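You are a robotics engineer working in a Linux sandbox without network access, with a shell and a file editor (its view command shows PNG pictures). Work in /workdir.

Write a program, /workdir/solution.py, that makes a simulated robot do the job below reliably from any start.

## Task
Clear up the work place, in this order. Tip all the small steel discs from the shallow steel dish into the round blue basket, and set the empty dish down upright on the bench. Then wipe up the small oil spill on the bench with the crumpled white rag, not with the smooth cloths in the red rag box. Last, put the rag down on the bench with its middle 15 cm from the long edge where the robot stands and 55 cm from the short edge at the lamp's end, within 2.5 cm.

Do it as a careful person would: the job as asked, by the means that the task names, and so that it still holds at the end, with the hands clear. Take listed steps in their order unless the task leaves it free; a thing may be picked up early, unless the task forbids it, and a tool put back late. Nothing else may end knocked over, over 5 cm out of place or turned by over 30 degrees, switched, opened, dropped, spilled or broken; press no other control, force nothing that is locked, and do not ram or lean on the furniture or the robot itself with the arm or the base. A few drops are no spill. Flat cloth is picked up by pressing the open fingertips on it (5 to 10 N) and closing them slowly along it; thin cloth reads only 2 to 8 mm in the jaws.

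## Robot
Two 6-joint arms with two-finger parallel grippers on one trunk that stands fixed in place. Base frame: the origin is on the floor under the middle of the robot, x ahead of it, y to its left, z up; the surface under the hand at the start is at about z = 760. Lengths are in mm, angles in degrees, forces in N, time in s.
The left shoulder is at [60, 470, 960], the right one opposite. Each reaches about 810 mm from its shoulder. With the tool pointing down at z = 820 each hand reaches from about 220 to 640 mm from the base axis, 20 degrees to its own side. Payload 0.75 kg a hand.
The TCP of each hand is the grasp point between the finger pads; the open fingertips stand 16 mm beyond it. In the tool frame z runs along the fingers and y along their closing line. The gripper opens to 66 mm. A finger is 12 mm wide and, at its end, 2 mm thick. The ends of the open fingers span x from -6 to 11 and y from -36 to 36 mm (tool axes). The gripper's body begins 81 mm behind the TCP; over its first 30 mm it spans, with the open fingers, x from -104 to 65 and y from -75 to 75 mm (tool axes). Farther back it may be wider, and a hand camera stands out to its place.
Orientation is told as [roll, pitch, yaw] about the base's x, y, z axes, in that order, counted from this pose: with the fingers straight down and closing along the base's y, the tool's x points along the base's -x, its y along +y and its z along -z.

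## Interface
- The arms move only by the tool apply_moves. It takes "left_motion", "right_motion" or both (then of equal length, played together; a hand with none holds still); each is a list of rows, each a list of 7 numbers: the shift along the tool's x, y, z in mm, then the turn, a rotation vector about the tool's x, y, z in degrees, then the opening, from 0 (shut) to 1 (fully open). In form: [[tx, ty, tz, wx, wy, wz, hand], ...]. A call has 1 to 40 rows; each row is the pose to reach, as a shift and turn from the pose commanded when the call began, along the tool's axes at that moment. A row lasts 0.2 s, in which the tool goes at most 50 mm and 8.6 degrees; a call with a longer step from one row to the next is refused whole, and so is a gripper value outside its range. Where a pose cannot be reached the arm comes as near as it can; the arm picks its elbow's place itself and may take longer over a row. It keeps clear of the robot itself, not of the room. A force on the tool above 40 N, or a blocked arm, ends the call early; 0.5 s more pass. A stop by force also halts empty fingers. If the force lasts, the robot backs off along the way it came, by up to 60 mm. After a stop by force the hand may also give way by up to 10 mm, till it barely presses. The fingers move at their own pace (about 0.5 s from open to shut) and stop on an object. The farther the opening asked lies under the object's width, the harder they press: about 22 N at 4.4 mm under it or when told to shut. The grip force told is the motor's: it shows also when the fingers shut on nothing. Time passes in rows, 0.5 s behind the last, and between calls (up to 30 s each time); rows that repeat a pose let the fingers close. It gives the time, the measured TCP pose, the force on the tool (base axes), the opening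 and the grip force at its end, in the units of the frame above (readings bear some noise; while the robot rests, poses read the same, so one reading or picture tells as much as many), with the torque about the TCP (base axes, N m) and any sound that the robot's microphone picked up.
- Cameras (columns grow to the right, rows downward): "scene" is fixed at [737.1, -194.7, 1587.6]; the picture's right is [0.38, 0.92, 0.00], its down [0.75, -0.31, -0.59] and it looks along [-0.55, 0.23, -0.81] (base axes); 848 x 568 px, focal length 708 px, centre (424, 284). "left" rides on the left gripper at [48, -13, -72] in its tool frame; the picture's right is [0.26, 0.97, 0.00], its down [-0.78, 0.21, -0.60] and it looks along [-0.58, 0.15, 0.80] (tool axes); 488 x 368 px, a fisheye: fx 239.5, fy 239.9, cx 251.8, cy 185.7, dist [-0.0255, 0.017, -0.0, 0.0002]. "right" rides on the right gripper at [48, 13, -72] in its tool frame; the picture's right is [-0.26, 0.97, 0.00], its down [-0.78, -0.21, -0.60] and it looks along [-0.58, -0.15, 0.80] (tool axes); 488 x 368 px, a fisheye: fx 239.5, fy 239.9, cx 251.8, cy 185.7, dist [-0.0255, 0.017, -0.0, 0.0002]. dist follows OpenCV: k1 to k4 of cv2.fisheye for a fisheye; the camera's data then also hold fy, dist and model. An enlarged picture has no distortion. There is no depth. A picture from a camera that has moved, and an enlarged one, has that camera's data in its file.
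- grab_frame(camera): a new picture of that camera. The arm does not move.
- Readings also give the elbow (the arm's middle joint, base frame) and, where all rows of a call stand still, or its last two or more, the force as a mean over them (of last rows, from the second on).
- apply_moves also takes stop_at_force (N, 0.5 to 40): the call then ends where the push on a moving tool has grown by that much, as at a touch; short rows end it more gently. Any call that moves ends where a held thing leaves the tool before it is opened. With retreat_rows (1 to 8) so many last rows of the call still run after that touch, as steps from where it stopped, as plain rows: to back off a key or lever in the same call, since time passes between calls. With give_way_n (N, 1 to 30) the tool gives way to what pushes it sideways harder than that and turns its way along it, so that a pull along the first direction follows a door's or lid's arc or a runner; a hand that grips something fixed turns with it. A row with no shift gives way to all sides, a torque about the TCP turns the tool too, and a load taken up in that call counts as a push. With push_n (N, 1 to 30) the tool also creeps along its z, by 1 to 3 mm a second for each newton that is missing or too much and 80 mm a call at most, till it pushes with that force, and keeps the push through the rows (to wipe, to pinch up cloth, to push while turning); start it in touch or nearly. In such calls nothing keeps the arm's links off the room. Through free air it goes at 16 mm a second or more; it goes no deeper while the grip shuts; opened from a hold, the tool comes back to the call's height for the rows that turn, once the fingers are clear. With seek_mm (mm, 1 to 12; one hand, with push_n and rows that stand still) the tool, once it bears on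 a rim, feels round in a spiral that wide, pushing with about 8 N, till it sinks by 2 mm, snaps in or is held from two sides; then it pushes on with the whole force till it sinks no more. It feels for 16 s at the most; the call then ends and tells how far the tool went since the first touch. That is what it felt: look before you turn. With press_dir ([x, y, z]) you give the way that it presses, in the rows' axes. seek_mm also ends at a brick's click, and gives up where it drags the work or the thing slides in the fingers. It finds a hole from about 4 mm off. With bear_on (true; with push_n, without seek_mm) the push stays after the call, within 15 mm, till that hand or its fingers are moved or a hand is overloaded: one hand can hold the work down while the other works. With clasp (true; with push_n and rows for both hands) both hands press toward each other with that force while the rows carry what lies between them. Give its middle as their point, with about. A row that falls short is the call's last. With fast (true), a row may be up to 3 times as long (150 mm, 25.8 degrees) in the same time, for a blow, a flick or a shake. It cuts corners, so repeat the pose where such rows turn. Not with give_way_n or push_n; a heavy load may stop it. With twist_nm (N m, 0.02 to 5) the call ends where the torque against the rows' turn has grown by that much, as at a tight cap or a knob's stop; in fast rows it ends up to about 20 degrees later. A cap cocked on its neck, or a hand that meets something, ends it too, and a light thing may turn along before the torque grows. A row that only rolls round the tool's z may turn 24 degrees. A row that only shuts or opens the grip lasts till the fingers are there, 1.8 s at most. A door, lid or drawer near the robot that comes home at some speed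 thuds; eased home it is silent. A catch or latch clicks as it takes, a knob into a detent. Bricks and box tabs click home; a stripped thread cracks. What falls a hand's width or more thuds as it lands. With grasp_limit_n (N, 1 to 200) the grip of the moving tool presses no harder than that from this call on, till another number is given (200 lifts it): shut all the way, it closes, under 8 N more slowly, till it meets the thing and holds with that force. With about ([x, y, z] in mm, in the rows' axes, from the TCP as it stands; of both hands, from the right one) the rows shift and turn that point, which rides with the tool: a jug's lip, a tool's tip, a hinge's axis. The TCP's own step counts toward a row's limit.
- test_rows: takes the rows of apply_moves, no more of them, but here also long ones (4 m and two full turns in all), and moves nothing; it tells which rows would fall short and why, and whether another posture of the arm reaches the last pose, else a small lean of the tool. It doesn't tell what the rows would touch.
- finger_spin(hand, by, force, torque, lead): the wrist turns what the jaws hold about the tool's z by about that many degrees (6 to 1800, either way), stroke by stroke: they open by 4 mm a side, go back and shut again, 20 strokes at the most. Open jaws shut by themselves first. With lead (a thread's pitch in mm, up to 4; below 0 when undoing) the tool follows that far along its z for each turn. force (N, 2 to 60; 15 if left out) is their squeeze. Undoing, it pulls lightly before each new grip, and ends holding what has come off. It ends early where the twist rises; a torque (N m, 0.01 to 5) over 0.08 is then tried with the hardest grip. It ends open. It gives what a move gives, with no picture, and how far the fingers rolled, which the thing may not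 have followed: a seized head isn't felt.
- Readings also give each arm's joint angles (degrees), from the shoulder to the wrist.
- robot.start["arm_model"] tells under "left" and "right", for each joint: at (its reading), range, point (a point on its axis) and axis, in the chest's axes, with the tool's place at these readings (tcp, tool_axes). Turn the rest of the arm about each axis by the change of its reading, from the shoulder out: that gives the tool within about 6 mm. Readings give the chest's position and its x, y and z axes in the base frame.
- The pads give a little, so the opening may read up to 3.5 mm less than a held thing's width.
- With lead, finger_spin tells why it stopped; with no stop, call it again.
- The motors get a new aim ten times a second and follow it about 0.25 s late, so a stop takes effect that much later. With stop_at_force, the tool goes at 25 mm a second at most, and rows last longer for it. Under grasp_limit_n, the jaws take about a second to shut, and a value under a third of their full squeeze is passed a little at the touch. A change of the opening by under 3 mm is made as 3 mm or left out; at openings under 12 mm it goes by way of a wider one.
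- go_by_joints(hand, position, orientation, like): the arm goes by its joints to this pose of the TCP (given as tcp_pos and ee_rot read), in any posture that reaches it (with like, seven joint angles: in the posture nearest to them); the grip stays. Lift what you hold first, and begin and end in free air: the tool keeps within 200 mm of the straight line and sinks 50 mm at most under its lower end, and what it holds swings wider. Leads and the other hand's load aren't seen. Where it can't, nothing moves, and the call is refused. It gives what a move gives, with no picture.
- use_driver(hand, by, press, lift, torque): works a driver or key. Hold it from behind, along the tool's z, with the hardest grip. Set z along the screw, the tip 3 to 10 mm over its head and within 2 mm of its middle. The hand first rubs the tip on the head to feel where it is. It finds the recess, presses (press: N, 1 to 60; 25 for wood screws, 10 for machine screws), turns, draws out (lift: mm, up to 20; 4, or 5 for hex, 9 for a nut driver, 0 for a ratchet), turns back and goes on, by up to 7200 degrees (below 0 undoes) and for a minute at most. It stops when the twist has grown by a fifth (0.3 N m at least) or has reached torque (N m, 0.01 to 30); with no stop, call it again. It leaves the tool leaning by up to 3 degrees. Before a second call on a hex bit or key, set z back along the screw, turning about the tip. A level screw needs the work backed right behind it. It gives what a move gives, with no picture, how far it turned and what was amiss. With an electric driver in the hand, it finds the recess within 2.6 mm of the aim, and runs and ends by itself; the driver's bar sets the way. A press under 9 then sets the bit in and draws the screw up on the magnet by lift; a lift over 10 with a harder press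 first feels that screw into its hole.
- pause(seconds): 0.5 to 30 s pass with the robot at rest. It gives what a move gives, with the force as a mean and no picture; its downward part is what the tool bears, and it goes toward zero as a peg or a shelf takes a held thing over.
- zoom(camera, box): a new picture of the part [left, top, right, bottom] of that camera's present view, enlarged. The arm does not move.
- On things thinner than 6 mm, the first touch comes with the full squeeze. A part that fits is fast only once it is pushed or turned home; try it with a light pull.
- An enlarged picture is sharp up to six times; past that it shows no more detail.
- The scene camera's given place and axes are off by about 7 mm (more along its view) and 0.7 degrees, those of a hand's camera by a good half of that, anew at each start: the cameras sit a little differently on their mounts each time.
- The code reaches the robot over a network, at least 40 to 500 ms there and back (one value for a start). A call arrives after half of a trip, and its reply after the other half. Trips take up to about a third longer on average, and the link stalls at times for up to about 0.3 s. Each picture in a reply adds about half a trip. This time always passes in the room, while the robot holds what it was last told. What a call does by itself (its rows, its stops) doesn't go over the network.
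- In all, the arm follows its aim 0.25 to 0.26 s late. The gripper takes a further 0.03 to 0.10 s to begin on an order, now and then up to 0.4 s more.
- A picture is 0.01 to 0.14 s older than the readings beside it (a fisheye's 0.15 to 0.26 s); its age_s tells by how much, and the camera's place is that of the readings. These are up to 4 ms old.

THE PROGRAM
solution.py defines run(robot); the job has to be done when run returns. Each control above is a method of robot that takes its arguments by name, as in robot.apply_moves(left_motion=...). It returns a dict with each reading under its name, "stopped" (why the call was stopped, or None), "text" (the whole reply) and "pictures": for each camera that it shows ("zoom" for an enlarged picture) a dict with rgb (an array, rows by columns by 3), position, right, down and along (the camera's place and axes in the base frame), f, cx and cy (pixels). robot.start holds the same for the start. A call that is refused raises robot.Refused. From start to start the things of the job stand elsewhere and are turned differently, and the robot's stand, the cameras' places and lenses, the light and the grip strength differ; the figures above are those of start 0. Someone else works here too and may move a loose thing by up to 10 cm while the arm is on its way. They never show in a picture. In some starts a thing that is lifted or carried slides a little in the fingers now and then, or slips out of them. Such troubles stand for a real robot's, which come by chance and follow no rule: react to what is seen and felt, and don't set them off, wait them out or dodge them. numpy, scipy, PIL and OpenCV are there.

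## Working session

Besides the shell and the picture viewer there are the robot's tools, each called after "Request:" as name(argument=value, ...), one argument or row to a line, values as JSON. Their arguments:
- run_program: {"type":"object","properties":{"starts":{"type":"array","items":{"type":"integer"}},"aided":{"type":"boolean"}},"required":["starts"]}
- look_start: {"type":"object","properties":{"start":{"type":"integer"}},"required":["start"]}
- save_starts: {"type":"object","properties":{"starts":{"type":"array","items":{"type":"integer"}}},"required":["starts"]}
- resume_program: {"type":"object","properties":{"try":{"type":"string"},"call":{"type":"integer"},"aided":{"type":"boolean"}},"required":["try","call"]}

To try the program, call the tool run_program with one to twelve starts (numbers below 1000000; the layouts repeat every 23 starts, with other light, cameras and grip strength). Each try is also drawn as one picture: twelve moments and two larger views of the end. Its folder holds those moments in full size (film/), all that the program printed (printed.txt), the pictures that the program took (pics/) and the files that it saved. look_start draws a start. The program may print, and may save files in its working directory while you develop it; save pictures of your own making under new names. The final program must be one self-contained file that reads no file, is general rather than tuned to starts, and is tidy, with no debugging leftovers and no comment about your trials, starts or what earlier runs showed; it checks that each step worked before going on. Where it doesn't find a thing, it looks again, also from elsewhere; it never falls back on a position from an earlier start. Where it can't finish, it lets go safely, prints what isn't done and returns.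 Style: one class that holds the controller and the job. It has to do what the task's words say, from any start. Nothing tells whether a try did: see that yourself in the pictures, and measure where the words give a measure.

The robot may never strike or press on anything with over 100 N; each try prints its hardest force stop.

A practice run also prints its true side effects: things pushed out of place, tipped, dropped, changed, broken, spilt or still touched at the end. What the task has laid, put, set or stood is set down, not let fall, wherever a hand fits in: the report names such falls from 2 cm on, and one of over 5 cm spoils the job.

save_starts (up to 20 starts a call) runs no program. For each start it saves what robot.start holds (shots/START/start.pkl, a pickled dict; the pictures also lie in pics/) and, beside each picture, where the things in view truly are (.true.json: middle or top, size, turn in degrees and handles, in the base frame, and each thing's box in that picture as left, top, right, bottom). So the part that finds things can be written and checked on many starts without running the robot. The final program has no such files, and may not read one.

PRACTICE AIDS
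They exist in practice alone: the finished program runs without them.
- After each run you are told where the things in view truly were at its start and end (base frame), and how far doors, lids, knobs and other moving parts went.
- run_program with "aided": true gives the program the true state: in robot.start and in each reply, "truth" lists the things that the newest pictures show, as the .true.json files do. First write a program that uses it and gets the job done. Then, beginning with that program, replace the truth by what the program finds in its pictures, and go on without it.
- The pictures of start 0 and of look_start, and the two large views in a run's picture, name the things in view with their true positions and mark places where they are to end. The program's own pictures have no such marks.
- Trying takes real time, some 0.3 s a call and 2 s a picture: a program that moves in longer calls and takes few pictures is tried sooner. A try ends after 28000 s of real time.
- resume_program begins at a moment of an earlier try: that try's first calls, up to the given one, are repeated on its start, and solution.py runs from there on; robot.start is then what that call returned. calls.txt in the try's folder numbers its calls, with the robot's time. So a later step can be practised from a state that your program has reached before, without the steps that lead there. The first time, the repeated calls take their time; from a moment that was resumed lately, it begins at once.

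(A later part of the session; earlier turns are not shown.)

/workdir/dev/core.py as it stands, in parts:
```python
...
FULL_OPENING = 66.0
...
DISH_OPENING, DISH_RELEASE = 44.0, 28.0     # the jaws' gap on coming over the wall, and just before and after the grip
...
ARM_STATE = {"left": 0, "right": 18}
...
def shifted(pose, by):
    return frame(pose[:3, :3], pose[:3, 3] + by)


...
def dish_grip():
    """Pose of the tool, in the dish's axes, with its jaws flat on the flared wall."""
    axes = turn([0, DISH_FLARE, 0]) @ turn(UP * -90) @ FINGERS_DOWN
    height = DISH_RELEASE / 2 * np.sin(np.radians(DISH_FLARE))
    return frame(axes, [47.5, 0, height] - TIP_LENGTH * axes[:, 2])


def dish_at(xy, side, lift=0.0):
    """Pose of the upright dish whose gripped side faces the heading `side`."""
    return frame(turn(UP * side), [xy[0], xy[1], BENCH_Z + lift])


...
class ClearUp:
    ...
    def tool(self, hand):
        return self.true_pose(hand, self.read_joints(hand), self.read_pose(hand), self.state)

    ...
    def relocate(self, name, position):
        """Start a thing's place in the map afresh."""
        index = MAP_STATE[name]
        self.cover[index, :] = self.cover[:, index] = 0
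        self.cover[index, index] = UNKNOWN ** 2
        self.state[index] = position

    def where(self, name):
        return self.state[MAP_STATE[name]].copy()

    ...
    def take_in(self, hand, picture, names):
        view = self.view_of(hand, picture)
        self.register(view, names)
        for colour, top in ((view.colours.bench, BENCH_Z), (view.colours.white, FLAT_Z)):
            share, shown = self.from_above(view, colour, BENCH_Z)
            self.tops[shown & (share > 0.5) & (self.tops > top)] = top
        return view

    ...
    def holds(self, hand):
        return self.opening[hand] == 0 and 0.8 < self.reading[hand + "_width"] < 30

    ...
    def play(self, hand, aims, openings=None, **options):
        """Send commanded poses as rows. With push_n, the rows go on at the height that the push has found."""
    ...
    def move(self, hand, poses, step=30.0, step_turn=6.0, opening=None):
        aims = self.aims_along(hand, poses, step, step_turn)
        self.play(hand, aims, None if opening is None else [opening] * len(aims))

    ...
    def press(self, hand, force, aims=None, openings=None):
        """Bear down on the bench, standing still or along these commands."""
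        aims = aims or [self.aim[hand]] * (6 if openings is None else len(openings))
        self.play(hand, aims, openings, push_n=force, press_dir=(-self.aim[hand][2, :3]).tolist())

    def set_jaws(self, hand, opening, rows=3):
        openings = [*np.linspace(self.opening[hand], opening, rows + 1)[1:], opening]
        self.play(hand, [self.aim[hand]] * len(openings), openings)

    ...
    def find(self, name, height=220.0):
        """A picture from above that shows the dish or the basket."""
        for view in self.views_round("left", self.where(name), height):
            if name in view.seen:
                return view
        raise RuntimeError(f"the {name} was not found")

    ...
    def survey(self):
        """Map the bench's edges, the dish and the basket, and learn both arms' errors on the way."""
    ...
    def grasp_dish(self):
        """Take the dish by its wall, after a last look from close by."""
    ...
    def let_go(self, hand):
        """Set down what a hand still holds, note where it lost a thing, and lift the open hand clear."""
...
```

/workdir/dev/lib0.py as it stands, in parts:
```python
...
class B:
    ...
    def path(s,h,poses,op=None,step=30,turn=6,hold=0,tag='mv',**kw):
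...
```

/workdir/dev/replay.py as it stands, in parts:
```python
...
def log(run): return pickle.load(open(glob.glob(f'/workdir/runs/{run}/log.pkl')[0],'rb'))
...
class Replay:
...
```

Request:
run_program(
  starts=[2314,2316,28,7],
  aided=true,
)

```text
start 2314: the program ran to its end; ended at 532 s after 197 calls; force stops 0; side effects: sample dish is still touched; picture: runs/029_start2314/film.png
truly, at the start (base frame, mm): steel sample dish middle [338.0, 279.0, 772.0], turned -119.0 degrees; blue basket middle [445.0, 90.0, 793.0], turned -90.0 degrees; sample disc middle [332.0, 268.0, 765.0], turned -22.0 degrees; sample disc middle [350.0, 279.0, 765.0], turned -22.0 degrees; sample disc middle [332.0, 289.0, 765.0], turned -57.0 degrees; sample disc middle [322.0, 250.0, 765.0], turned -85.0 degrees; sample disc middle [351.0, 249.0, 765.0], turned -112.0 degrees; sample disc middle [369.0, 270.0, 765.0], turned -73.0 degrees; sample disc middle [365.0, 298.0, 765.0], turned -70.0 degrees; sample disc middle [340.0, 311.0, 765.0], turned -113.0 degrees; sample disc middle [314.0, 301.0, 765.0], turned -113.0 degrees; sample disc middle [306.0, 273.0, 765.0], turned 1.0 degrees; green bench top top [635.0, -600.0, 760.0], turned -90.0 degrees; white rag middle [313.0, -147.0, 768.0], its own corners [[227.0, -169.0, 760.0], [348.0, -232.0, 760.0], [387.0, -119.0, 764.0], [282.0, -55.0, 760.0]], 76% lying open; dimmer dial middle [557.0, 186.0, 797.0], turned to 0.0 degrees (shut 0.0, open 270.0); lamp dimmer middle [582.0, 294.0, 794.0], turned -5.0 degrees
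truly, at the end (base frame, mm): steel sample dish middle [336.0, 281.0, 775.0], turned -128.0 degrees; blue basket middle [445.0, 90.0, 793.0], turned -91.0 degrees; sample disc middle [442.0, 55.0, 766.0], turned -178.0 degrees; sample disc middle [568.0, 104.0, 761.0], turned -141.0 degrees; sample disc middle [453.0, 116.0, 765.0], turned -65.0 degrees; sample disc middle [659.0, 189.0, 761.0], turned -92.0 degrees; sample disc middle [516.0, 111.0, 761.0], turned -115.0 degrees; sample disc middle [456.0, 70.0, 765.0], turned -38.0 degrees; sample disc middle [470.0, 102.0, 765.0], turned 124.0 degrees; sample disc middle [492.0, 134.0, 761.0], turned -15.0 degrees; sample disc middle [367.0, 93.0, 826.0], turned 11.0 degrees; sample disc middle [532.0, 24.0, 761.0], turned 110.0 degrees; green bench top top [635.0, -600.0, 760.0], turned -90.0 degrees; white rag middle [313.0, -147.0, 768.0], its own corners [[227.0, -169.0, 760.0], [348.0, -232.0, 760.0], [387.0, -119.0, 764.0], [282.0, -55.0, 760.0]], 76% lying open; lamp dimmer middle [582.0, 294.0, 794.0], turned -5.0 degrees; steel disc middle [316.0, -327.0, 764.0], turned -14.0 degrees
truly, parts that move: dimmer dial turns from 0 (shut) to 270 (open) degrees: 0 at the start, 0 to 0 on the way, 0 at the end
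cycles 24 real 976
(2, (array([  3.2, -41.3,  28.4]), 3, np.int64(10), 1.9), (array([  2.9, -46.2,  26.7]), 34, np.int64(10), 1.9), (array([  0.8, -41.1,  33.5]), 3, np.int64(10), 1.9))
(3, (array([  1.4, -41.3,  28.2]), 3, np.int64(10), 1.9), (array([ -0.3, -45.9,  33.3]), 34, np.int64(1), 1.9), (array([  0.9, -41.1,  35.5]), 3, np.int64(1), 1.9))
(4, (array([ -0.4, -41.6,  31.1]), 3, np.int64(1), 1.9), (array([ -0.7, -46.1,  29.5]), 34, np.int64(1), 1.9), (array([ -2.4, -41.2,  35.6]), 4, np.int64(1), 1.9))
(5, (array([ -2.3, -40.8,  32.9]), 3, np.int64(1), 1.9), (array([ -4.2, -44.9,  41.9]), 35, np.int64(1), 1.9), (array([ -3.1, -40.7,  42.9]), 2, np.int64(1), 1.9))
(6, (array([ -4.1, -41.3,  35.8]), 3, np.int64(1), 1.9), (array([ -4.9, -45.4,  33.8]), 32, np.int64(1), 1.9), (array([ -3.4, -41.1,  38.8]), 3, np.int64(1), 1.9))
(9, (array([ -3.1, -41.3,  28.4]), 4, np.int64(1), 2.2), (array([ -3.5, -46.3,  26.9]), 33, np.int64(1), 2.2), (array([ -1.9, -40.9,  36.2]), 4, np.int64(1), 1.9))
(11, (array([ -2.2, -41.6,  28.9]), 3, np.int64(1), 1.9), (array([ -3.8, -45.9,  31. ]), 34, np.int64(1), 1.9), (array([ -2.5, -41.1,  32.4]), 3, np.int64(1), 1.9))
(12, (array([ -3.1, -40.9,  28.1]), 3, np.int64(1), 2.2), (array([ -3.6, -45.1,  30.5]), 34, np.int64(1), 1.9), (array([ -3.7, -41.6,  35.8]), 3, np.int64(1), 1.9))
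(16, (array([ -2.9, -40.4,  26.6]), 3, np.int64(1), 2.2), (array([ -4.2, -45.9,  31.9]), 33, np.int64(1), 1.9), (array([ -3.8, -40.7,  34.3]), 3, np.int64(1), 1.9))
(18, (array([ -2.8, -41.5,  26.9]), 3, np.int64(1), 2.4), (array([ -4.5, -46. ,  36.3]), 33, np.int64(1), 1.9), (array([ -3.7, -41.5,  38.3]), 4, np.int64(1), 1.9))
(19, (array([ -2.3, -41.2,  30.7]), 3, np.int64(1), 1.9), (array([ -4.4, -45.3,  33.6]), 33, np.int64(1), 1.9), (array([ -3.3, -41. ,  35.5]), 3, np.int64(1), 1.9))
(20, (array([ -4. , -41. ,  30.9]), 3, np.int64(1), 2.4), (array([ -3.7, -45.6,  33.6]), 33, np.int64(1), 1.9), (array([ -3.9, -41.5,  35.9]), 3, np.int64(1), 1.9))
(21, (array([ -2.1, -40.8,  30.1]), 4, np.int64(1), 1.9), (array([ -3.3, -45.7,  34.7]), 33, np.int64(0), 1.9), (array([ -2.6, -40.8,  36. ]), 3, np.int64(0), 1.9))
(23, (array([ -2.4, -41.3,  27.2]), 3, np.int64(0), 2.6), (array([ -4.3, -46.1,  26.2]), 34, np.int64(0), 2.6), (array([ -2.1, -41.3,  37.5]), 3, np.int64(0), 1.9))

start 2316: the program ran to its end; ended at 576 s after 204 calls; force stops 0; side effects: sample disc on the floor; sample dish is still touched; picture: runs/029_start2316/film.png
truly, at the start (base frame, mm): steel sample dish middle [271.0, 137.0, 772.0], turned 175.0 degrees; blue basket middle [445.0, 40.0, 793.0], turned -90.0 degrees; sample disc middle [259.0, 138.0, 765.0], turned -88.0 degrees; sample disc middle [276.0, 126.0, 765.0], turned -88.0 degrees; sample disc middle [278.0, 147.0, 765.0], turned -123.0 degrees; sample disc middle [238.0, 140.0, 765.0], turned -150.0 degrees; sample disc middle [249.0, 113.0, 765.0], turned -178.0 degrees; sample disc middle [276.0, 105.0, 765.0], turned -139.0 degrees; sample disc middle [299.0, 120.0, 765.0], turned -136.0 degrees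; sample disc middle [301.0, 149.0, 765.0], turned -179.0 degrees; sample disc middle [281.0, 168.0, 765.0], turned -179.0 degrees; sample disc middle [253.0, 164.0, 765.0], turned -65.0 degrees; green bench top top [635.0, -650.0, 760.0], turned -90.0 degrees; white rag middle [313.0, -197.0, 768.0], its own corners [[227.0, -219.0, 760.0], [348.0, -282.0, 760.0], [387.0, -169.0, 764.0], [282.0, -105.0, 760.0]], 76% lying open; dimmer dial middle [557.0, 136.0, 797.0], turned to 0.0 degrees (shut 0.0, open 270.0); lamp dimmer middle [582.0, 244.0, 794.0], turned -5.0 degrees
truly, at the end (base frame, mm): steel sample dish middle [267.0, 175.0, 773.0], turned 135.0 degrees; blue basket middle [445.0, 40.0, 793.0], turned -90.0 degrees; sample disc middle [277.0, 161.0, 767.0], turned 62.0 degrees; sample disc middle [284.0, 149.0, 770.0], turned -2.0 degrees; sample disc middle [262.0, 147.0, 768.0], turned -136.0 degrees; sample disc middle [301.0, 180.0, 765.0], turned 121.0 degrees; sample disc middle [2593.0, -501.0, 1.0], turned 100.0 degrees; sample disc middle [247.0, 84.0, 761.0], turned -129.0 degrees; sample disc middle [296.0, 160.0, 766.0], turned 13.0 degrees; sample disc middle [272.0, -187.0, 761.0], turned -45.0 degrees; sample disc middle [282.0, 149.0, 768.0], turned 79.0 degrees; sample disc middle [298.0, 163.0, 768.0], turned -2.0 degrees; white rag middle [313.0, -197.0, 768.0], its own corners [[228.0, -222.0, 761.0], [348.0, -282.0, 760.0], [387.0, -169.0, 764.0], [283.0, -105.0, 760.0]], 76% lying open; dimmer dial middle [557.0, 136.0, 797.0], turned to 0.0 degrees (shut 0.0, open 270.0); lamp dimmer middle [582.0, 244.0, 794.0], turned -5.0 degrees; steel disc middle [316.0, -377.0, 764.0], turned -14.0 degrees
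truly, parts that move: dimmer dial turns from 0 (shut) to 270 (open) degrees: 0 at the start, 0 to 0 on the way, 0 at the end
cycles 23 real 2274
(7, (array([ -3.3, -40.8,  29.1]), 2, np.int64(10), 2.5), (array([ -2. , -48.4,  34.1]), 35, np.int64(10), 1.9), (array([ -3.3, -40.9,  33.7]), 3, np.int64(10), 1.9))
(8, (array([ -3.5, -41.4,  28.9]), 3, np.int64(10), 1.9), (array([ -1.9, -48.2,  28.8]), 34, np.int64(10), 1.9), (array([ -2.6, -41.3,  36.1]), 4, np.int64(10), 1.9))
(11, (array([ -1.3, -41.1,  27.2]), 3, np.int64(10), 3.2), (array([ -2.9, -46. ,  46.3]), 37, np.int64(10), 2.5), (array([ -4.5, -40. ,  43.7]), 0, np.int64(10), 2.5))
(13, (array([  1.3, -41.7,  32. ]), 3, np.int64(10), 3.2), (array([  2.2, -47.7,  37.3]), 29, np.int64(10), 1.9), (array([  0.9, -41.6,  37.5]), 8, np.int64(10), 1.9))
(14, 'stopped in row 7 (left hand): the held thing left the tool; ', (array([ 10.1,  24.1, 105.2]), 0, np.int64(10), 0.0))
(15, (array([  5.8, -42. ,  30.4]), 3, np.int64(10), 2.7), (array([  4.1, -45.9,  34.8]), 31, np.int64(10), 1.9), (array([  4.8, -41.7,  38. ]), 3, np.int64(10), 1.9))
(16, (array([  3.3, -41.5,  32.6]), 3, np.int64(10), 1.9), (array([  1.2, -45.7,  36.2]), 32, np.int64(10), 1.9), (array([  1.9, -41.2,  36.5]), 3, np.int64(10), 1.9))
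(17, (array([ -0.4, -41.9,  31. ]), 3, np.int64(10), 1.9), (array([ -0.8, -46.1,  34.1]), 35, np.int64(10), 1.9), (array([ -0.8, -42.1,  39. ]), 5, np.int64(10), 1.9))
(22, (array([ -1.9, -41.7,  27.4]), 3, np.int64(10), 1.9), (array([  0.6, -45.6,  35.9]), 37, np.int64(7), 1.9), (array([  0.5, -41.6,  35.4]), 5, np.int64(7), 1.9))

start 28: the program ran to its end; ended at 477 s after 218 calls; force stops 0; side effects: sample dish is still touched; picture: runs/029_start28/film.png
truly, at the start (base frame, mm): steel sample dish middle [319.0, 213.0, 772.0], turned 59.0 degrees; blue basket middle [445.0, 40.0, 793.0], turned -90.0 degrees; sample disc middle [325.0, 223.0, 765.0], turned 155.0 degrees; sample disc middle [307.0, 213.0, 765.0], turned 156.0 degrees; sample disc middle [325.0, 202.0, 765.0], turned 121.0 degrees; sample disc middle [336.0, 241.0, 765.0], turned 93.0 degrees; sample disc middle [308.0, 244.0, 765.0], turned 65.0 degrees; sample disc middle [288.0, 223.0, 765.0], turned 105.0 degrees; sample disc middle [292.0, 195.0, 765.0], turned 108.0 degrees; sample disc middle [316.0, 181.0, 765.0], turned 64.0 degrees; sample disc middle [342.0, 190.0, 765.0], turned 65.0 degrees; sample disc middle [351.0, 217.0, 765.0], turned 179.0 degrees; white rag middle [313.0, -197.0, 768.0], its own corners [[227.0, -219.0, 760.0], [348.0, -282.0, 760.0], [387.0, -169.0, 764.0], [282.0, -105.0, 760.0]], 76% lying open; dimmer dial middle [557.0, 136.0, 797.0], turned to 0.0 degrees (shut 0.0, open 270.0); lamp dimmer middle [582.0, 244.0, 794.0], turned -5.0 degrees; passed disc middle [450.0, -310.0, 770.0], turned -61.0 degrees
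truly, at the end (base frame, mm): steel sample dish middle [322.0, 172.0, 774.0], turned 53.0 degrees; blue basket middle [445.0, 40.0, 793.0], turned -90.0 degrees; sample disc middle [346.0, 98.0, 761.0], turned 68.0 degrees; sample disc middle [327.0, 141.0, 769.0], turned -155.0 degrees; sample disc middle [346.0, 151.0, 768.0], turned 118.0 degrees; sample disc middle [293.0, 145.0, 761.0], turned -139.0 degrees; sample disc middle [378.0, 195.0, 761.0], turned 131.0 degrees; sample disc middle [321.0, 100.0, 761.0], turned -111.0 degrees; sample disc middle [246.0, 207.0, 761.0], turned 40.0 degrees; sample disc middle [285.0, 26.0, 761.0], turned -29.0 degrees; sample disc middle [363.0, 151.0, 761.0], turned -40.0 degrees; white rag middle [313.0, -197.0, 768.0], its own corners [[227.0, -219.0, 760.0], [348.0, -282.0, 760.0], [387.0, -169.0, 764.0], [282.0, -105.0, 760.0]], 76% lying open; dimmer dial middle [557.0, 136.0, 797.0], turned to 0.0 degrees (shut 0.0, open 270.0); lamp dimmer middle [582.0, 244.0, 794.0], turned -5.0 degrees; steel disc middle [316.0, -377.0, 764.0], turned -14.0 degrees; steel disc middle [320.0, -369.0, 761.0], turned -67.0 degrees
truly, parts that move: dimmer dial turns from 0 (shut) to 270 (open) degrees: 0 at the start, 0 to 0 on the way, 0 at the end
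cycles 21 real 1473
(1, (array([  2. , -43.1,  29.5]), 2, np.int64(10), 3.2), (array([ -2.5, -45.4,  34.7]), 35, np.int64(10), 1.9), (array([ -0.4, -43.5,  35.4]), 3, np.int64(10), 1.9))
(2, (array([ -0.4, -43.5,  29.5]), 3, np.int64(10), 1.9), (array([ -2.4, -45.4,  28.6]), 34, np.int64(10), 2.2), (array([ -0.7, -43.1,  36.8]), 3, np.int64(10), 1.9))
(4, (array([  1.5, -43.3,  30.2]), 3, np.int64(10), 1.9), (array([ -2.1, -45.3,  30.4]), 34, np.int64(10), 1.9), (array([  0.7, -43. ,  35.3]), 3, np.int64(10), 1.9))
(5, (array([ -0.2, -43.6,  30.2]), 3, np.int64(10), 1.9), (array([ -3.8, -45.3,  36.8]), 33, np.int64(10), 1.9), (array([ -1.4, -43.1,  36.4]), 3, np.int64(10), 1.9))
(9, (array([ -0.4, -42.9,  28.8]), 2, np.int64(10), 1.9), (array([ -2.6, -44.8,  28.1]), 33, np.int64(10), 1.9), (array([ -0.4, -43.6,  32.3]), 3, np.int64(10), 1.9))
(10, 'stopped in row 7 (left hand): the held thing left the tool; ', (array([  3.8,  44.6, 100. ]), 0, np.int64(10), 0.0))
(13, (array([  4.7, -42. ,  28.5]), 3, np.int64(10), 1.9), (array([ -3.9, -43. ,  35.1]), 33, np.int64(10), 1.9), (array([  1.5, -41.2,  34.6]), 3, np.int64(10), 1.9))
(14, (array([  1.7, -42.1,  29. ]), 3, np.int64(10), 2.2), (array([ -3.7, -43.6,  29.6]), 34, np.int64(10), 2.2), (array([  1.7, -42.1,  36. ]), 3, np.int64(10), 1.9))
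(15, 'stopped in row 6 (left hand): the held thing left the tool; ', (array([  5.9,  15.6, 109.6]), 0, np.int64(10), 0.0))
(17, 'stopped in row 15 (left hand): the held thing left the tool;', (array([-20.6, -57.6, 140.2]), 3, np.int64(8), 0.0))
(20, (array([  6.1, -43. ,  26.7]), 3, np.int64(8), 3.2), (array([ -0.7, -41.8,  30.1]), 38, np.int64(2), 2.9), (array([  7.3, -42.6,  30.6]), 5, np.int64(5), 3.2))

start 7: the program ran to its end; ended at 632 s after 221 calls; force stops 0; side effects: sample dish is still touched; picture: runs/029_start7/film.png
truly, at the start (base frame, mm): steel sample dish middle [265.0, 200.0, 772.0], turned 116.0 degrees; blue basket middle [445.0, 40.0, 793.0], turned -90.0 degrees; sample disc middle [260.0, 211.0, 765.0], turned -147.0 degrees; sample disc middle [258.0, 190.0, 765.0], turned -147.0 degrees; sample disc middle [277.0, 199.0, 765.0], turned 178.0 degrees; sample disc middle [250.0, 229.0, 765.0], turned 151.0 degrees; sample disc middle [233.0, 207.0, 765.0], turned 123.0 degrees; sample disc middle [240.0, 179.0, 765.0], turned 162.0 degrees; sample disc middle [265.0, 167.0, 765.0], turned 165.0 degrees; sample disc middle [291.0, 180.0, 765.0], turned 122.0 degrees; sample disc middle [297.0, 208.0, 765.0], turned 122.0 degrees; sample disc middle [279.0, 230.0, 765.0], turned -124.0 degrees; white rag middle [313.0, -197.0, 768.0], its own corners [[227.0, -219.0, 760.0], [349.0, -282.0, 760.0], [387.0, -168.0, 764.0], [282.0, -105.0, 760.0]], 76% lying open; dimmer dial middle [557.0, 136.0, 797.0], turned to 0.0 degrees (shut 0.0, open 270.0); small red box middle [594.0, -72.0, 798.0], turned -98.0 degrees; passed disc middle [451.0, -310.0, 770.0], turned -61.0 degrees
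truly, at the end (base frame, mm): steel sample dish middle [232.0, 169.0, 776.0], turned 93.0 degrees; blue basket middle [445.0, 40.0, 793.0], turned -90.0 degrees; sample disc middle [249.0, 177.0, 768.0], turned -2.0 degrees; sample disc middle [249.0, 158.0, 770.0], turned 150.0 degrees; sample disc middle [246.0, 178.0, 769.0], turned -125.0 degrees; sample disc middle [264.0, 162.0, 768.0], turned 119.0 degrees; sample disc middle [217.0, 185.0, 768.0], turned -165.0 degrees; sample disc middle [230.0, 165.0, 771.0], turned -117.0 degrees; sample disc middle [280.0, 181.0, 761.0], turned 118.0 degrees; sample disc middle [227.0, 167.0, 769.0], turned 42.0 degrees; sample disc middle [245.0, 158.0, 769.0], turned 135.0 degrees; white rag middle [313.0, -197.0, 768.0], its own corners [[227.0, -219.0, 760.0], [349.0, -282.0, 760.0], [387.0, -168.0, 764.0], [282.0, -105.0, 760.0]], 76% lying open; steel disc middle [317.0, -377.0, 764.0], turned -14.0 degrees; steel disc middle [336.0, -377.0, 764.0], turned 27.0 degrees; steel disc middle [320.0, -369.0, 761.0], turned -67.0 degrees; steel disc middle [313.0, -390.0, 763.0], turned -11.0 degrees
truly, parts that move: dimmer dial turns from 0 (shut) to 270 (open) degrees: 0 at the start, 0 to 0 on the way, 0 at the end
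cycles 22 real 2354
(0, 'stopped in row 24 (left hand): the held thing left the tool;', (array([ -1.5, -50.1,  50.9]), 1, np.int64(10), 0.0))
(1, (array([ -3.5, -40.6,  31.3]), 3, np.int64(10), 1.8), (array([ -1.9, -47.9,  36.4]), 35, np.int64(8), 1.8), (array([ -4.3, -41.1,  35.5]), 3, np.int64(10), 1.8))
(3, (array([ -4.7, -41.2,  26.8]), 3, np.int64(9), 2.1), (array([ -2. , -47. ,  26.9]), 33, np.int64(8), 2.1), (array([ -2.5, -41.3,  27.7]), 4, np.int64(9), 1.8))
(4, (array([ -4.7, -41.3,  26.7]), 3, np.int64(10), 2.1), (array([ -1.3, -47.4,  32.7]), 34, np.int64(8), 1.8), (array([ -2.8, -41.7,  35.6]), 5, np.int64(10), 1.8))
(6, (array([ -0.5, -42.5,  22.5]), 6, np.int64(9), 2.6), (array([  1.6, -49. ,  22.8]), 31, np.int64(8), 2.6), (array([ -0.9, -42.5,  23.1]), 6, np.int64(9), 2.6))
(12, (array([ -3.9, -41.1,  27.5]), 3, np.int64(10), 1.8), (array([ -1.2, -48. ,  32.4]), 33, np.int64(8), 1.8), (array([ -4.7, -41.1,  32. ]), 3, np.int64(10), 1.8))
(16, (array([ -3.1, -40.8,  26.6]), 3, np.int64(10), 1.8), (array([ -1.3, -47.3,  32.7]), 34, np.int64(8), 1.8), (array([ -2.9, -41.2,  35.8]), 5, np.int64(10), 1.8))
(18, (array([ -4.4, -41.5,  29.7]), 3, np.int64(10), 2.1), (array([ -2.2, -47.6,  36. ]), 33, np.int64(8), 1.8), (array([ -5.2, -42.3,  40.1]), 6, np.int64(10), 1.8))
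(20, 'stopped in row 24 (left hand): the held thing left the tool;', (array([ -9.7, -60.5,  49.3]), 2, np.int64(10), 0.0))
```

```bash
cd /workdir/dev; cat ../runs/029_start2314/log.txt | sed 's/array//g; s/np.int64//g' | cut -c1-170 | head -24; python3 - <<'E'
from replay import *
import os
for k in ('014','015','016','017','018','019','021'):
  for d in sorted(glob.glob(f'/workdir/runs/{k}_start*'),key=lambda p:int(p.split('start')[-1])):
    if not os.path.exists(d+'/log.pkl'): continue
    run=os.path.basename(d); L=log(run); j=ClearUp(Replay(L)); out=[]
    for i,r in enumerate(L):
        w=r.get('who') or ['','']
        if 'left_tcp_pos' not in r or not r.get('truth'): continue
        if (w==['set_jaws','grasp_dish'] and r['left_width']<8) or w[0]=='pour' or w==['press','set_dish_down']:
            j.reading=r; j.state=r['state'] if len(r['state'])==43 else j.state; t=j.tool('left'); D=[x for x in r['truth'] if 'dish' in x['name']]
            if D: out.append(f"{((np.array(D[0]['centre'])-t[:3,3])@t[:3,:3])[2]:.0f}/{r['left_width']}")
    print(run,' '.join(out))
E
```

```text
0 (([  3.3, -41.1,  29.7]), 3, (10), 1.9) (([  3.2, -45.8,  27.7]), 32, (10), 1.9) (([  3.6, -40.8,  30.7]), 3, (10), 1.9)
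1 (([  4.7, -41.2,  33.3]), 4, (10), 1.9) (([  3.9, -45.4,  32.1]), 34, (10), 1.9) (([  4.1, -40.6,  33.2]), 3, (10), 1.9)
2 (([  3.2, -41.3,  28.4]), 3, (10), 1.9) (([  2.9, -46.2,  26.7]), 34, (10), 1.9) (([  0.8, -41.1,  33.5]), 3, (10), 1.9)
3 (([  1.4, -41.3,  28.2]), 3, (10), 1.9) (([ -0.3, -45.9,  33.3]), 34, (1), 1.9) (([  0.9, -41.1,  35.5]), 3, (1), 1.9)
4 (([ -0.4, -41.6,  31.1]), 3, (1), 1.9) (([ -0.7, -46.1,  29.5]), 34, (1), 1.9) (([ -2.4, -41.2,  35.6]), 4, (1), 1.9)
5 (([ -2.3, -40.8,  32.9]), 3, (1), 1.9) (([ -4.2, -44.9,  41.9]), 35, (1), 1.9) (([ -3.1, -40.7,  42.9]), 2, (1), 1.9)
6 (([ -4.1, -41.3,  35.8]), 3, (1), 1.9) (([ -4.9, -45.4,  33.8]), 32, (1), 1.9) (([ -3.4, -41.1,  38.8]), 3, (1), 1.9)
7 (([ -3. , -41.2,  34.3]), 2, (1), 2.4) (([ -4.6, -45.4,  32.9]), 34, (1), 2.2) (([ -3.5, -40.3,  34.8]), 3, (1), 2.4)
8 (([ -3.4, -41.6,  28.8]), 3, (1), 2.4) (([ -3.9, -45.8,  27.9]), 33, (1), 2.4) (([ -2.9, -41.2,  28.7]), 3, (1), 2.6)
9 (([ -3.1, -41.3,  28.4]), 4, (1), 2.2) (([ -3.5, -46.3,  26.9]), 33, (1), 2.2) (([ -1.9, -40.9,  36.2]), 4, (1), 1.9)
10 (([ -3.2, -40.8,  30.9]), 4, (1), 1.9) (([ -4. , -46.2,  28.6]), 33, (1), 1.9) (([ -3.1, -41. ,  31. ]), 4, (1), 2.2)
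11 (([ -2.2, -41.6,  28.9]), 3, (1), 1.9) (([ -3.8, -45.9,  31. ]), 34, (1), 1.9) (([ -2.5, -41.1,  32.4]), 3, (1), 1.9)
12 (([ -3.1, -40.9,  28.1]), 3, (1), 2.2) (([ -3.6, -45.1,  30.5]), 34, (1), 1.9) (([ -3.7, -41.6,  35.8]), 3, (1), 1.9)
13 (([ -3.6, -40.8,  33.2]), 3, (1), 2.4) (([ -4.5, -45.7,  32. ]), 33, (1), 2.4) (([ -2.7, -41.3,  33.7]), 3, (1), 2.2)
14 (([ -2.9, -41.3,  29. ]), 3, (1), 2.4) (([ -4.1, -45.8,  28. ]), 34, (1), 2.4) (([ -1.2, -41.3,  30.1]), 5, (1), 1.9)
15 (([ -1.6, -40.9,  27.9]), 3, (1), 1.9) (([ -3.4, -45.5,  26.6]), 34, (1), 1.9) (([ -1.7, -41.3,  28.4]), 3, (1), 1.9)
16 (([ -2.9, -40.4,  26.6]), 3, (1), 2.2) (([ -4.2, -45.9,  31.9]), 33, (1), 1.9) (([ -3.8, -40.7,  34.3]), 3, (1), 1.9)
17 (([ -2.5, -40.8,  28.2]), 3, (1), 2.2) (([ -4. , -45.6,  26. ]), 33, (1), 2.2) (([ -3. , -41.2,  27.7]), 3, (1), 2.2)
18 (([ -2.8, -41.5,  26.9]), 3, (1), 2.4) (([ -4.5, -46. ,  36.3]), 33, (1), 1.9) (([ -3.7, -41.5,  38.3]), 4, (1), 1.9)
19 (([ -2.3, -41.2,  30.7]), 3, (1), 1.9) (([ -4.4, -45.3,  33.6]), 33, (1), 1.9) (([ -3.3, -41. ,  35.5]), 3, (1), 1.9)
20 (([ -4. , -41. ,  30.9]), 3, (1), 2.4) (([ -3.7, -45.6,  33.6]), 33, (1), 1.9) (([ -3.9, -41.5,  35.9]), 3, (1), 1.9)
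21 (([ -2.1, -40.8,  30.1]), 4, (1), 1.9) (([ -3.3, -45.7,  34.7]), 33, (0), 1.9) (([ -2.6, -40.8,  36. ]), 3, (0), 1.9)
22 (([ -1.8, -40.9,  31.3]), 3, (0), 2.9) (([ -3.2, -45.8,  29.6]), 34, (0), 2.4) (([ -2.4, -41.2,  32. ]), 3, (0), 2.4)
23 (([ -2.4, -41.3,  27.2]), 3, (0), 2.6) (([ -4.3, -46.1,  26.2]), 34, (0), 2.6) (([ -2.1, -41.3,  37.5]), 3, (0), 1.9)
014_start7 31/1.8 97/0.0 32/1.8 32/1.8 28/1.8 36/1.8 37/1.8
014_start8 31/1.8 36/1.8 36/1.8 37/1.8 36/1.8
014_start11 31/3.2 30/2.8 29/2.0 33/2.0 32/2.0
014_start14 31/2.1 28/1.8 24/1.8 30/1.8 31/1.8
014_start15 32/2.0 30/2.0 28/2.0 32/2.0 32/2.0
014_start16 28/2.4 27/2.4 25/2.4 27/2.4 27/2.4
014_start17 33/1.9 30/1.9 28/1.9 33/1.9 32/1.9
014_start18 31/1.9 31/1.9 24/1.9 30/1.9 29/1.9
014_start19 29/1.9 35/1.9 29/1.9 34/1.9 34/1.9
014_start20 32/1.9 33/1.9 30/1.9 41/1.9 34/1.9
014_start21 28/1.9 27/1.9 25/1.9 28/1.9 28/1.9
014_start22 27/2.3 26/2.3 19/2.1 27/2.1 28/2.1
015_start23 26/3.2 27/3.2 24/3.2 26/3.2 27/3.2
015_start25 29/2.2 29/2.0 24/2.0 38/2.0 37/2.0
015_start28 31/1.9 31/1.9 29/1.9 31/1.9 30/1.9
015_start30 29/1.9 30/1.9 27/1.9 30/1.9 29/1.9
016_start28 30/1.9 34/1.9 31/1.9 42/1.9 21/2.2
016_start30 30/1.9 38/1.9 37/1.9 38/2.0 28/2.3
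017_start28 30/1.9 32/1.9 28/1.9 34/1.9 32/1.9
017_start30 30/1.9 34/1.9 32/1.9 34/1.9 36/1.9
018_start7 31/1.8 35/1.8 31/1.8 42/1.8 26/2.3
018_start11 30/3.2 28/2.4 27/2.4 31/2.4 30/2.0
018_start20 31/1.9 39/1.9 34/1.9 41/1.9 40/1.9
018_start28 31/1.9 111/0.0 31/1.9 33/1.9 32/1.9 38/1.9 36/1.9
018_start31 31/1.9 30/1.9 28/1.9 32/1.9 32/1.9
018_start32 29/3.4 30/3.4 29/3.4 30/3.4 28/3.4
018_start33 31/3.2 30/2.9 30/2.9 32/2.2 39/1.9
018_start34 32/3.4 29/3.4 30/3.4 32/3.4 31/3.4
018_start35 29/2.6 30/2.2 30/2.2 29/2.2 27/2.2
018_start36 29/3.4 31/3.4 28/3.4 29/3.4 27/3.4
018_start37 30/1.9 29/1.9 24/1.9 32/1.9 36/1.9
018_start38 29/1.9 25/1.9 24/1.9 29/1.9 30/1.9
019_start24 30/3.2 27/3.1 24/3.1 29/3.1 31/3.1
019_start26 25/2.0 25/2.0 20/2.0 26/2.0 25/2.0
019_start27 29/3.2 27/3.2 24/2.9 29/2.9 30/2.9
019_start29 27/2.5 24/2.5 23/2.5 26/2.7 27/2.7
019_start39 26/2.3 25/2.3 23/2.3 27/2.7 27/2.3
019_start40 31/2.2 29/2.2 29/2.0 31/2.2 29/2.2
019_start41 27/1.9 27/1.9 22/1.9 27/1.9 25/1.9
019_start42 28/1.9 26/1.9 25/1.9 27/1.9 27/1.9
019_start43 31/1.9 28/1.9 25/1.9 31/1.9 32/1.9
019_start44 30/2.3 29/2.3 28/2.3 30/2.3 31/2.3
019_start45 27/2.9 27/2.0 23/2.2 34/2.0 35/2.0
019_start46 28/3.3 28/3.1 25/3.1 27/3.3 28/3.1
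021_start93 30/3.1 28/3.1 24/2.7 30/2.0 34/2.0
021_start95 29/2.0 35/2.0 32/2.0 44/2.0 37/2.0
021_start96 30/3.2 27/3.1 30/3.1 27/1.9 24/1.9 22/1.9 28/1.9 28/1.9
021_start98 28/3.1 27/3.1 28/3.1 28/3.4 26/3.1 25/3.1 28/3.4 29/3.1
021_start108 30/2.5 30/2.5 28/2.5 31/2.5 31/2.5
021_start109 31/2.2 29/2.2 25/2.2 38/2.2 38/2.2
021_start110 29/2.3 30/2.3 25/2.3 30/2.3 28/2.3
021_start111 29/2.0 33/2.0 28/2.0 41/2.0 37/2.0
021_start112 30/1.8 30/2.0 27/2.0 23/1.8 37/1.8 42/1.8
021_start113 29/2.0 27/2.0 24/2.0 30/2.0 30/2.1 30/2.1
021_start114 26/2.8 24/2.1 16/2.1 29/1.8 30/1.8
021_start115 28/3.3 28/2.1 29/1.9 26/1.9 27/1.9 28/1.9
```

```bash
cd /workdir; cat > dev/exp2.py <<'E'

# ---- experiment: how hard the discs rattle when the dish slides, by grip force ----
import time, pickle
np.set_printoptions(precision=1, suppress=True, linewidth=200)
LIMITS = (200, 14, 7)
def run(robot):
    j = ClearUp(robot); t0 = time.time()
    for hand in ARM_STATE: j.take_in(hand, robot.start["pictures"][hand], ("basket", "dish", "long"))
    j.survey(); j.find("dish", 170); side = j.grasp_dish(); home = j.where("dish")
    def state(k, tag):
        T = j.reading.get('truth') or []
        d = [t for t in T if 'dish' in t['name']][0]; c = np.array(d['centre']); tool = j.tool('left')
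        D = np.array([t['centre'] for t in T if t['name'] == 'sample disc']).reshape(-1, 3)
        s = dict(k=k, tag=tag, limit=LIMITS[k % 3], rel=(c - tool[:3, 3]) @ tool[:3, :3], tilt=d['tilt'], yaw=d['yaw'], c=c, discs=D,
                 dyaw=[t['yaw'] for t in T if t['name'] == 'sample disc'], tool=tool,
                 w=j.reading['left_width'], f=j.reading['left_gripper_force'], t=j.reading['time_s'], text=j.reading['text'])
        log.append(s); return s
    log = []
    for k in range(12):
        try:
            j.play("left", [j.aim["left"]] * 3, grasp_limit_n=LIMITS[k % 3])
            a = state(k, 'grip')
            raised = dish_at(home, side, 70) @ dish_grip()
            j.move("left", [raised], step=22); state(k, 'lift')
            for n in range(6):
                j.move("left", [shifted(raised, [0, 60 * (1 - n % 2), 0])], step=15)
                if state(k, 'carry')['rel'][2] - a['rel'][2] > 9: break
            j.move("left", [dish_at(home, side, 12) @ dish_grip()], step=20); state(k, 'down')
            j.press("left", 2); j.set_jaws("left", DISH_RELEASE / FULL_OPENING)
            j.play("left", [j.aim["left"]], grasp_limit_n=200)
            j.press("left", 2); j.set_jaws("left", 0, 4)
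            if not j.holds("left"): raise RuntimeError("missed")
        except RuntimeError as e:
            state(k, 'lost ' + str(e)[:50]); print(k, LIMITS[k % 3], str(e)[:70])
            j.play("left", [j.aim["left"]], grasp_limit_n=200)
            j.holding['left'] = None; j.let_go('left'); j.relocate('dish', home); j.find("dish", 170); side = j.grasp_dish(); home = j.where("dish")
        pickle.dump(log, open('log.pkl', 'wb'))
    print('real', round(time.time() - t0))
E
cat dev/core.py dev/exp2.py > solution.py; python3 - <<'E'
import sys; sys.path.insert(0,'/workdir/dev')
from replay import *
L=log('018_start28'); print([t for t in L[30]['truth'] if t['name']=='sample disc'][0])
E
```

```text
{'name': 'sample disc', 'centre': [321.0, 226.0, 767.0], 'size': [20.0, 20.0, 2.0], 'yaw': 151.0, 'tilt': 4, 'foot_top_z': [766.0, 769.0]}
```

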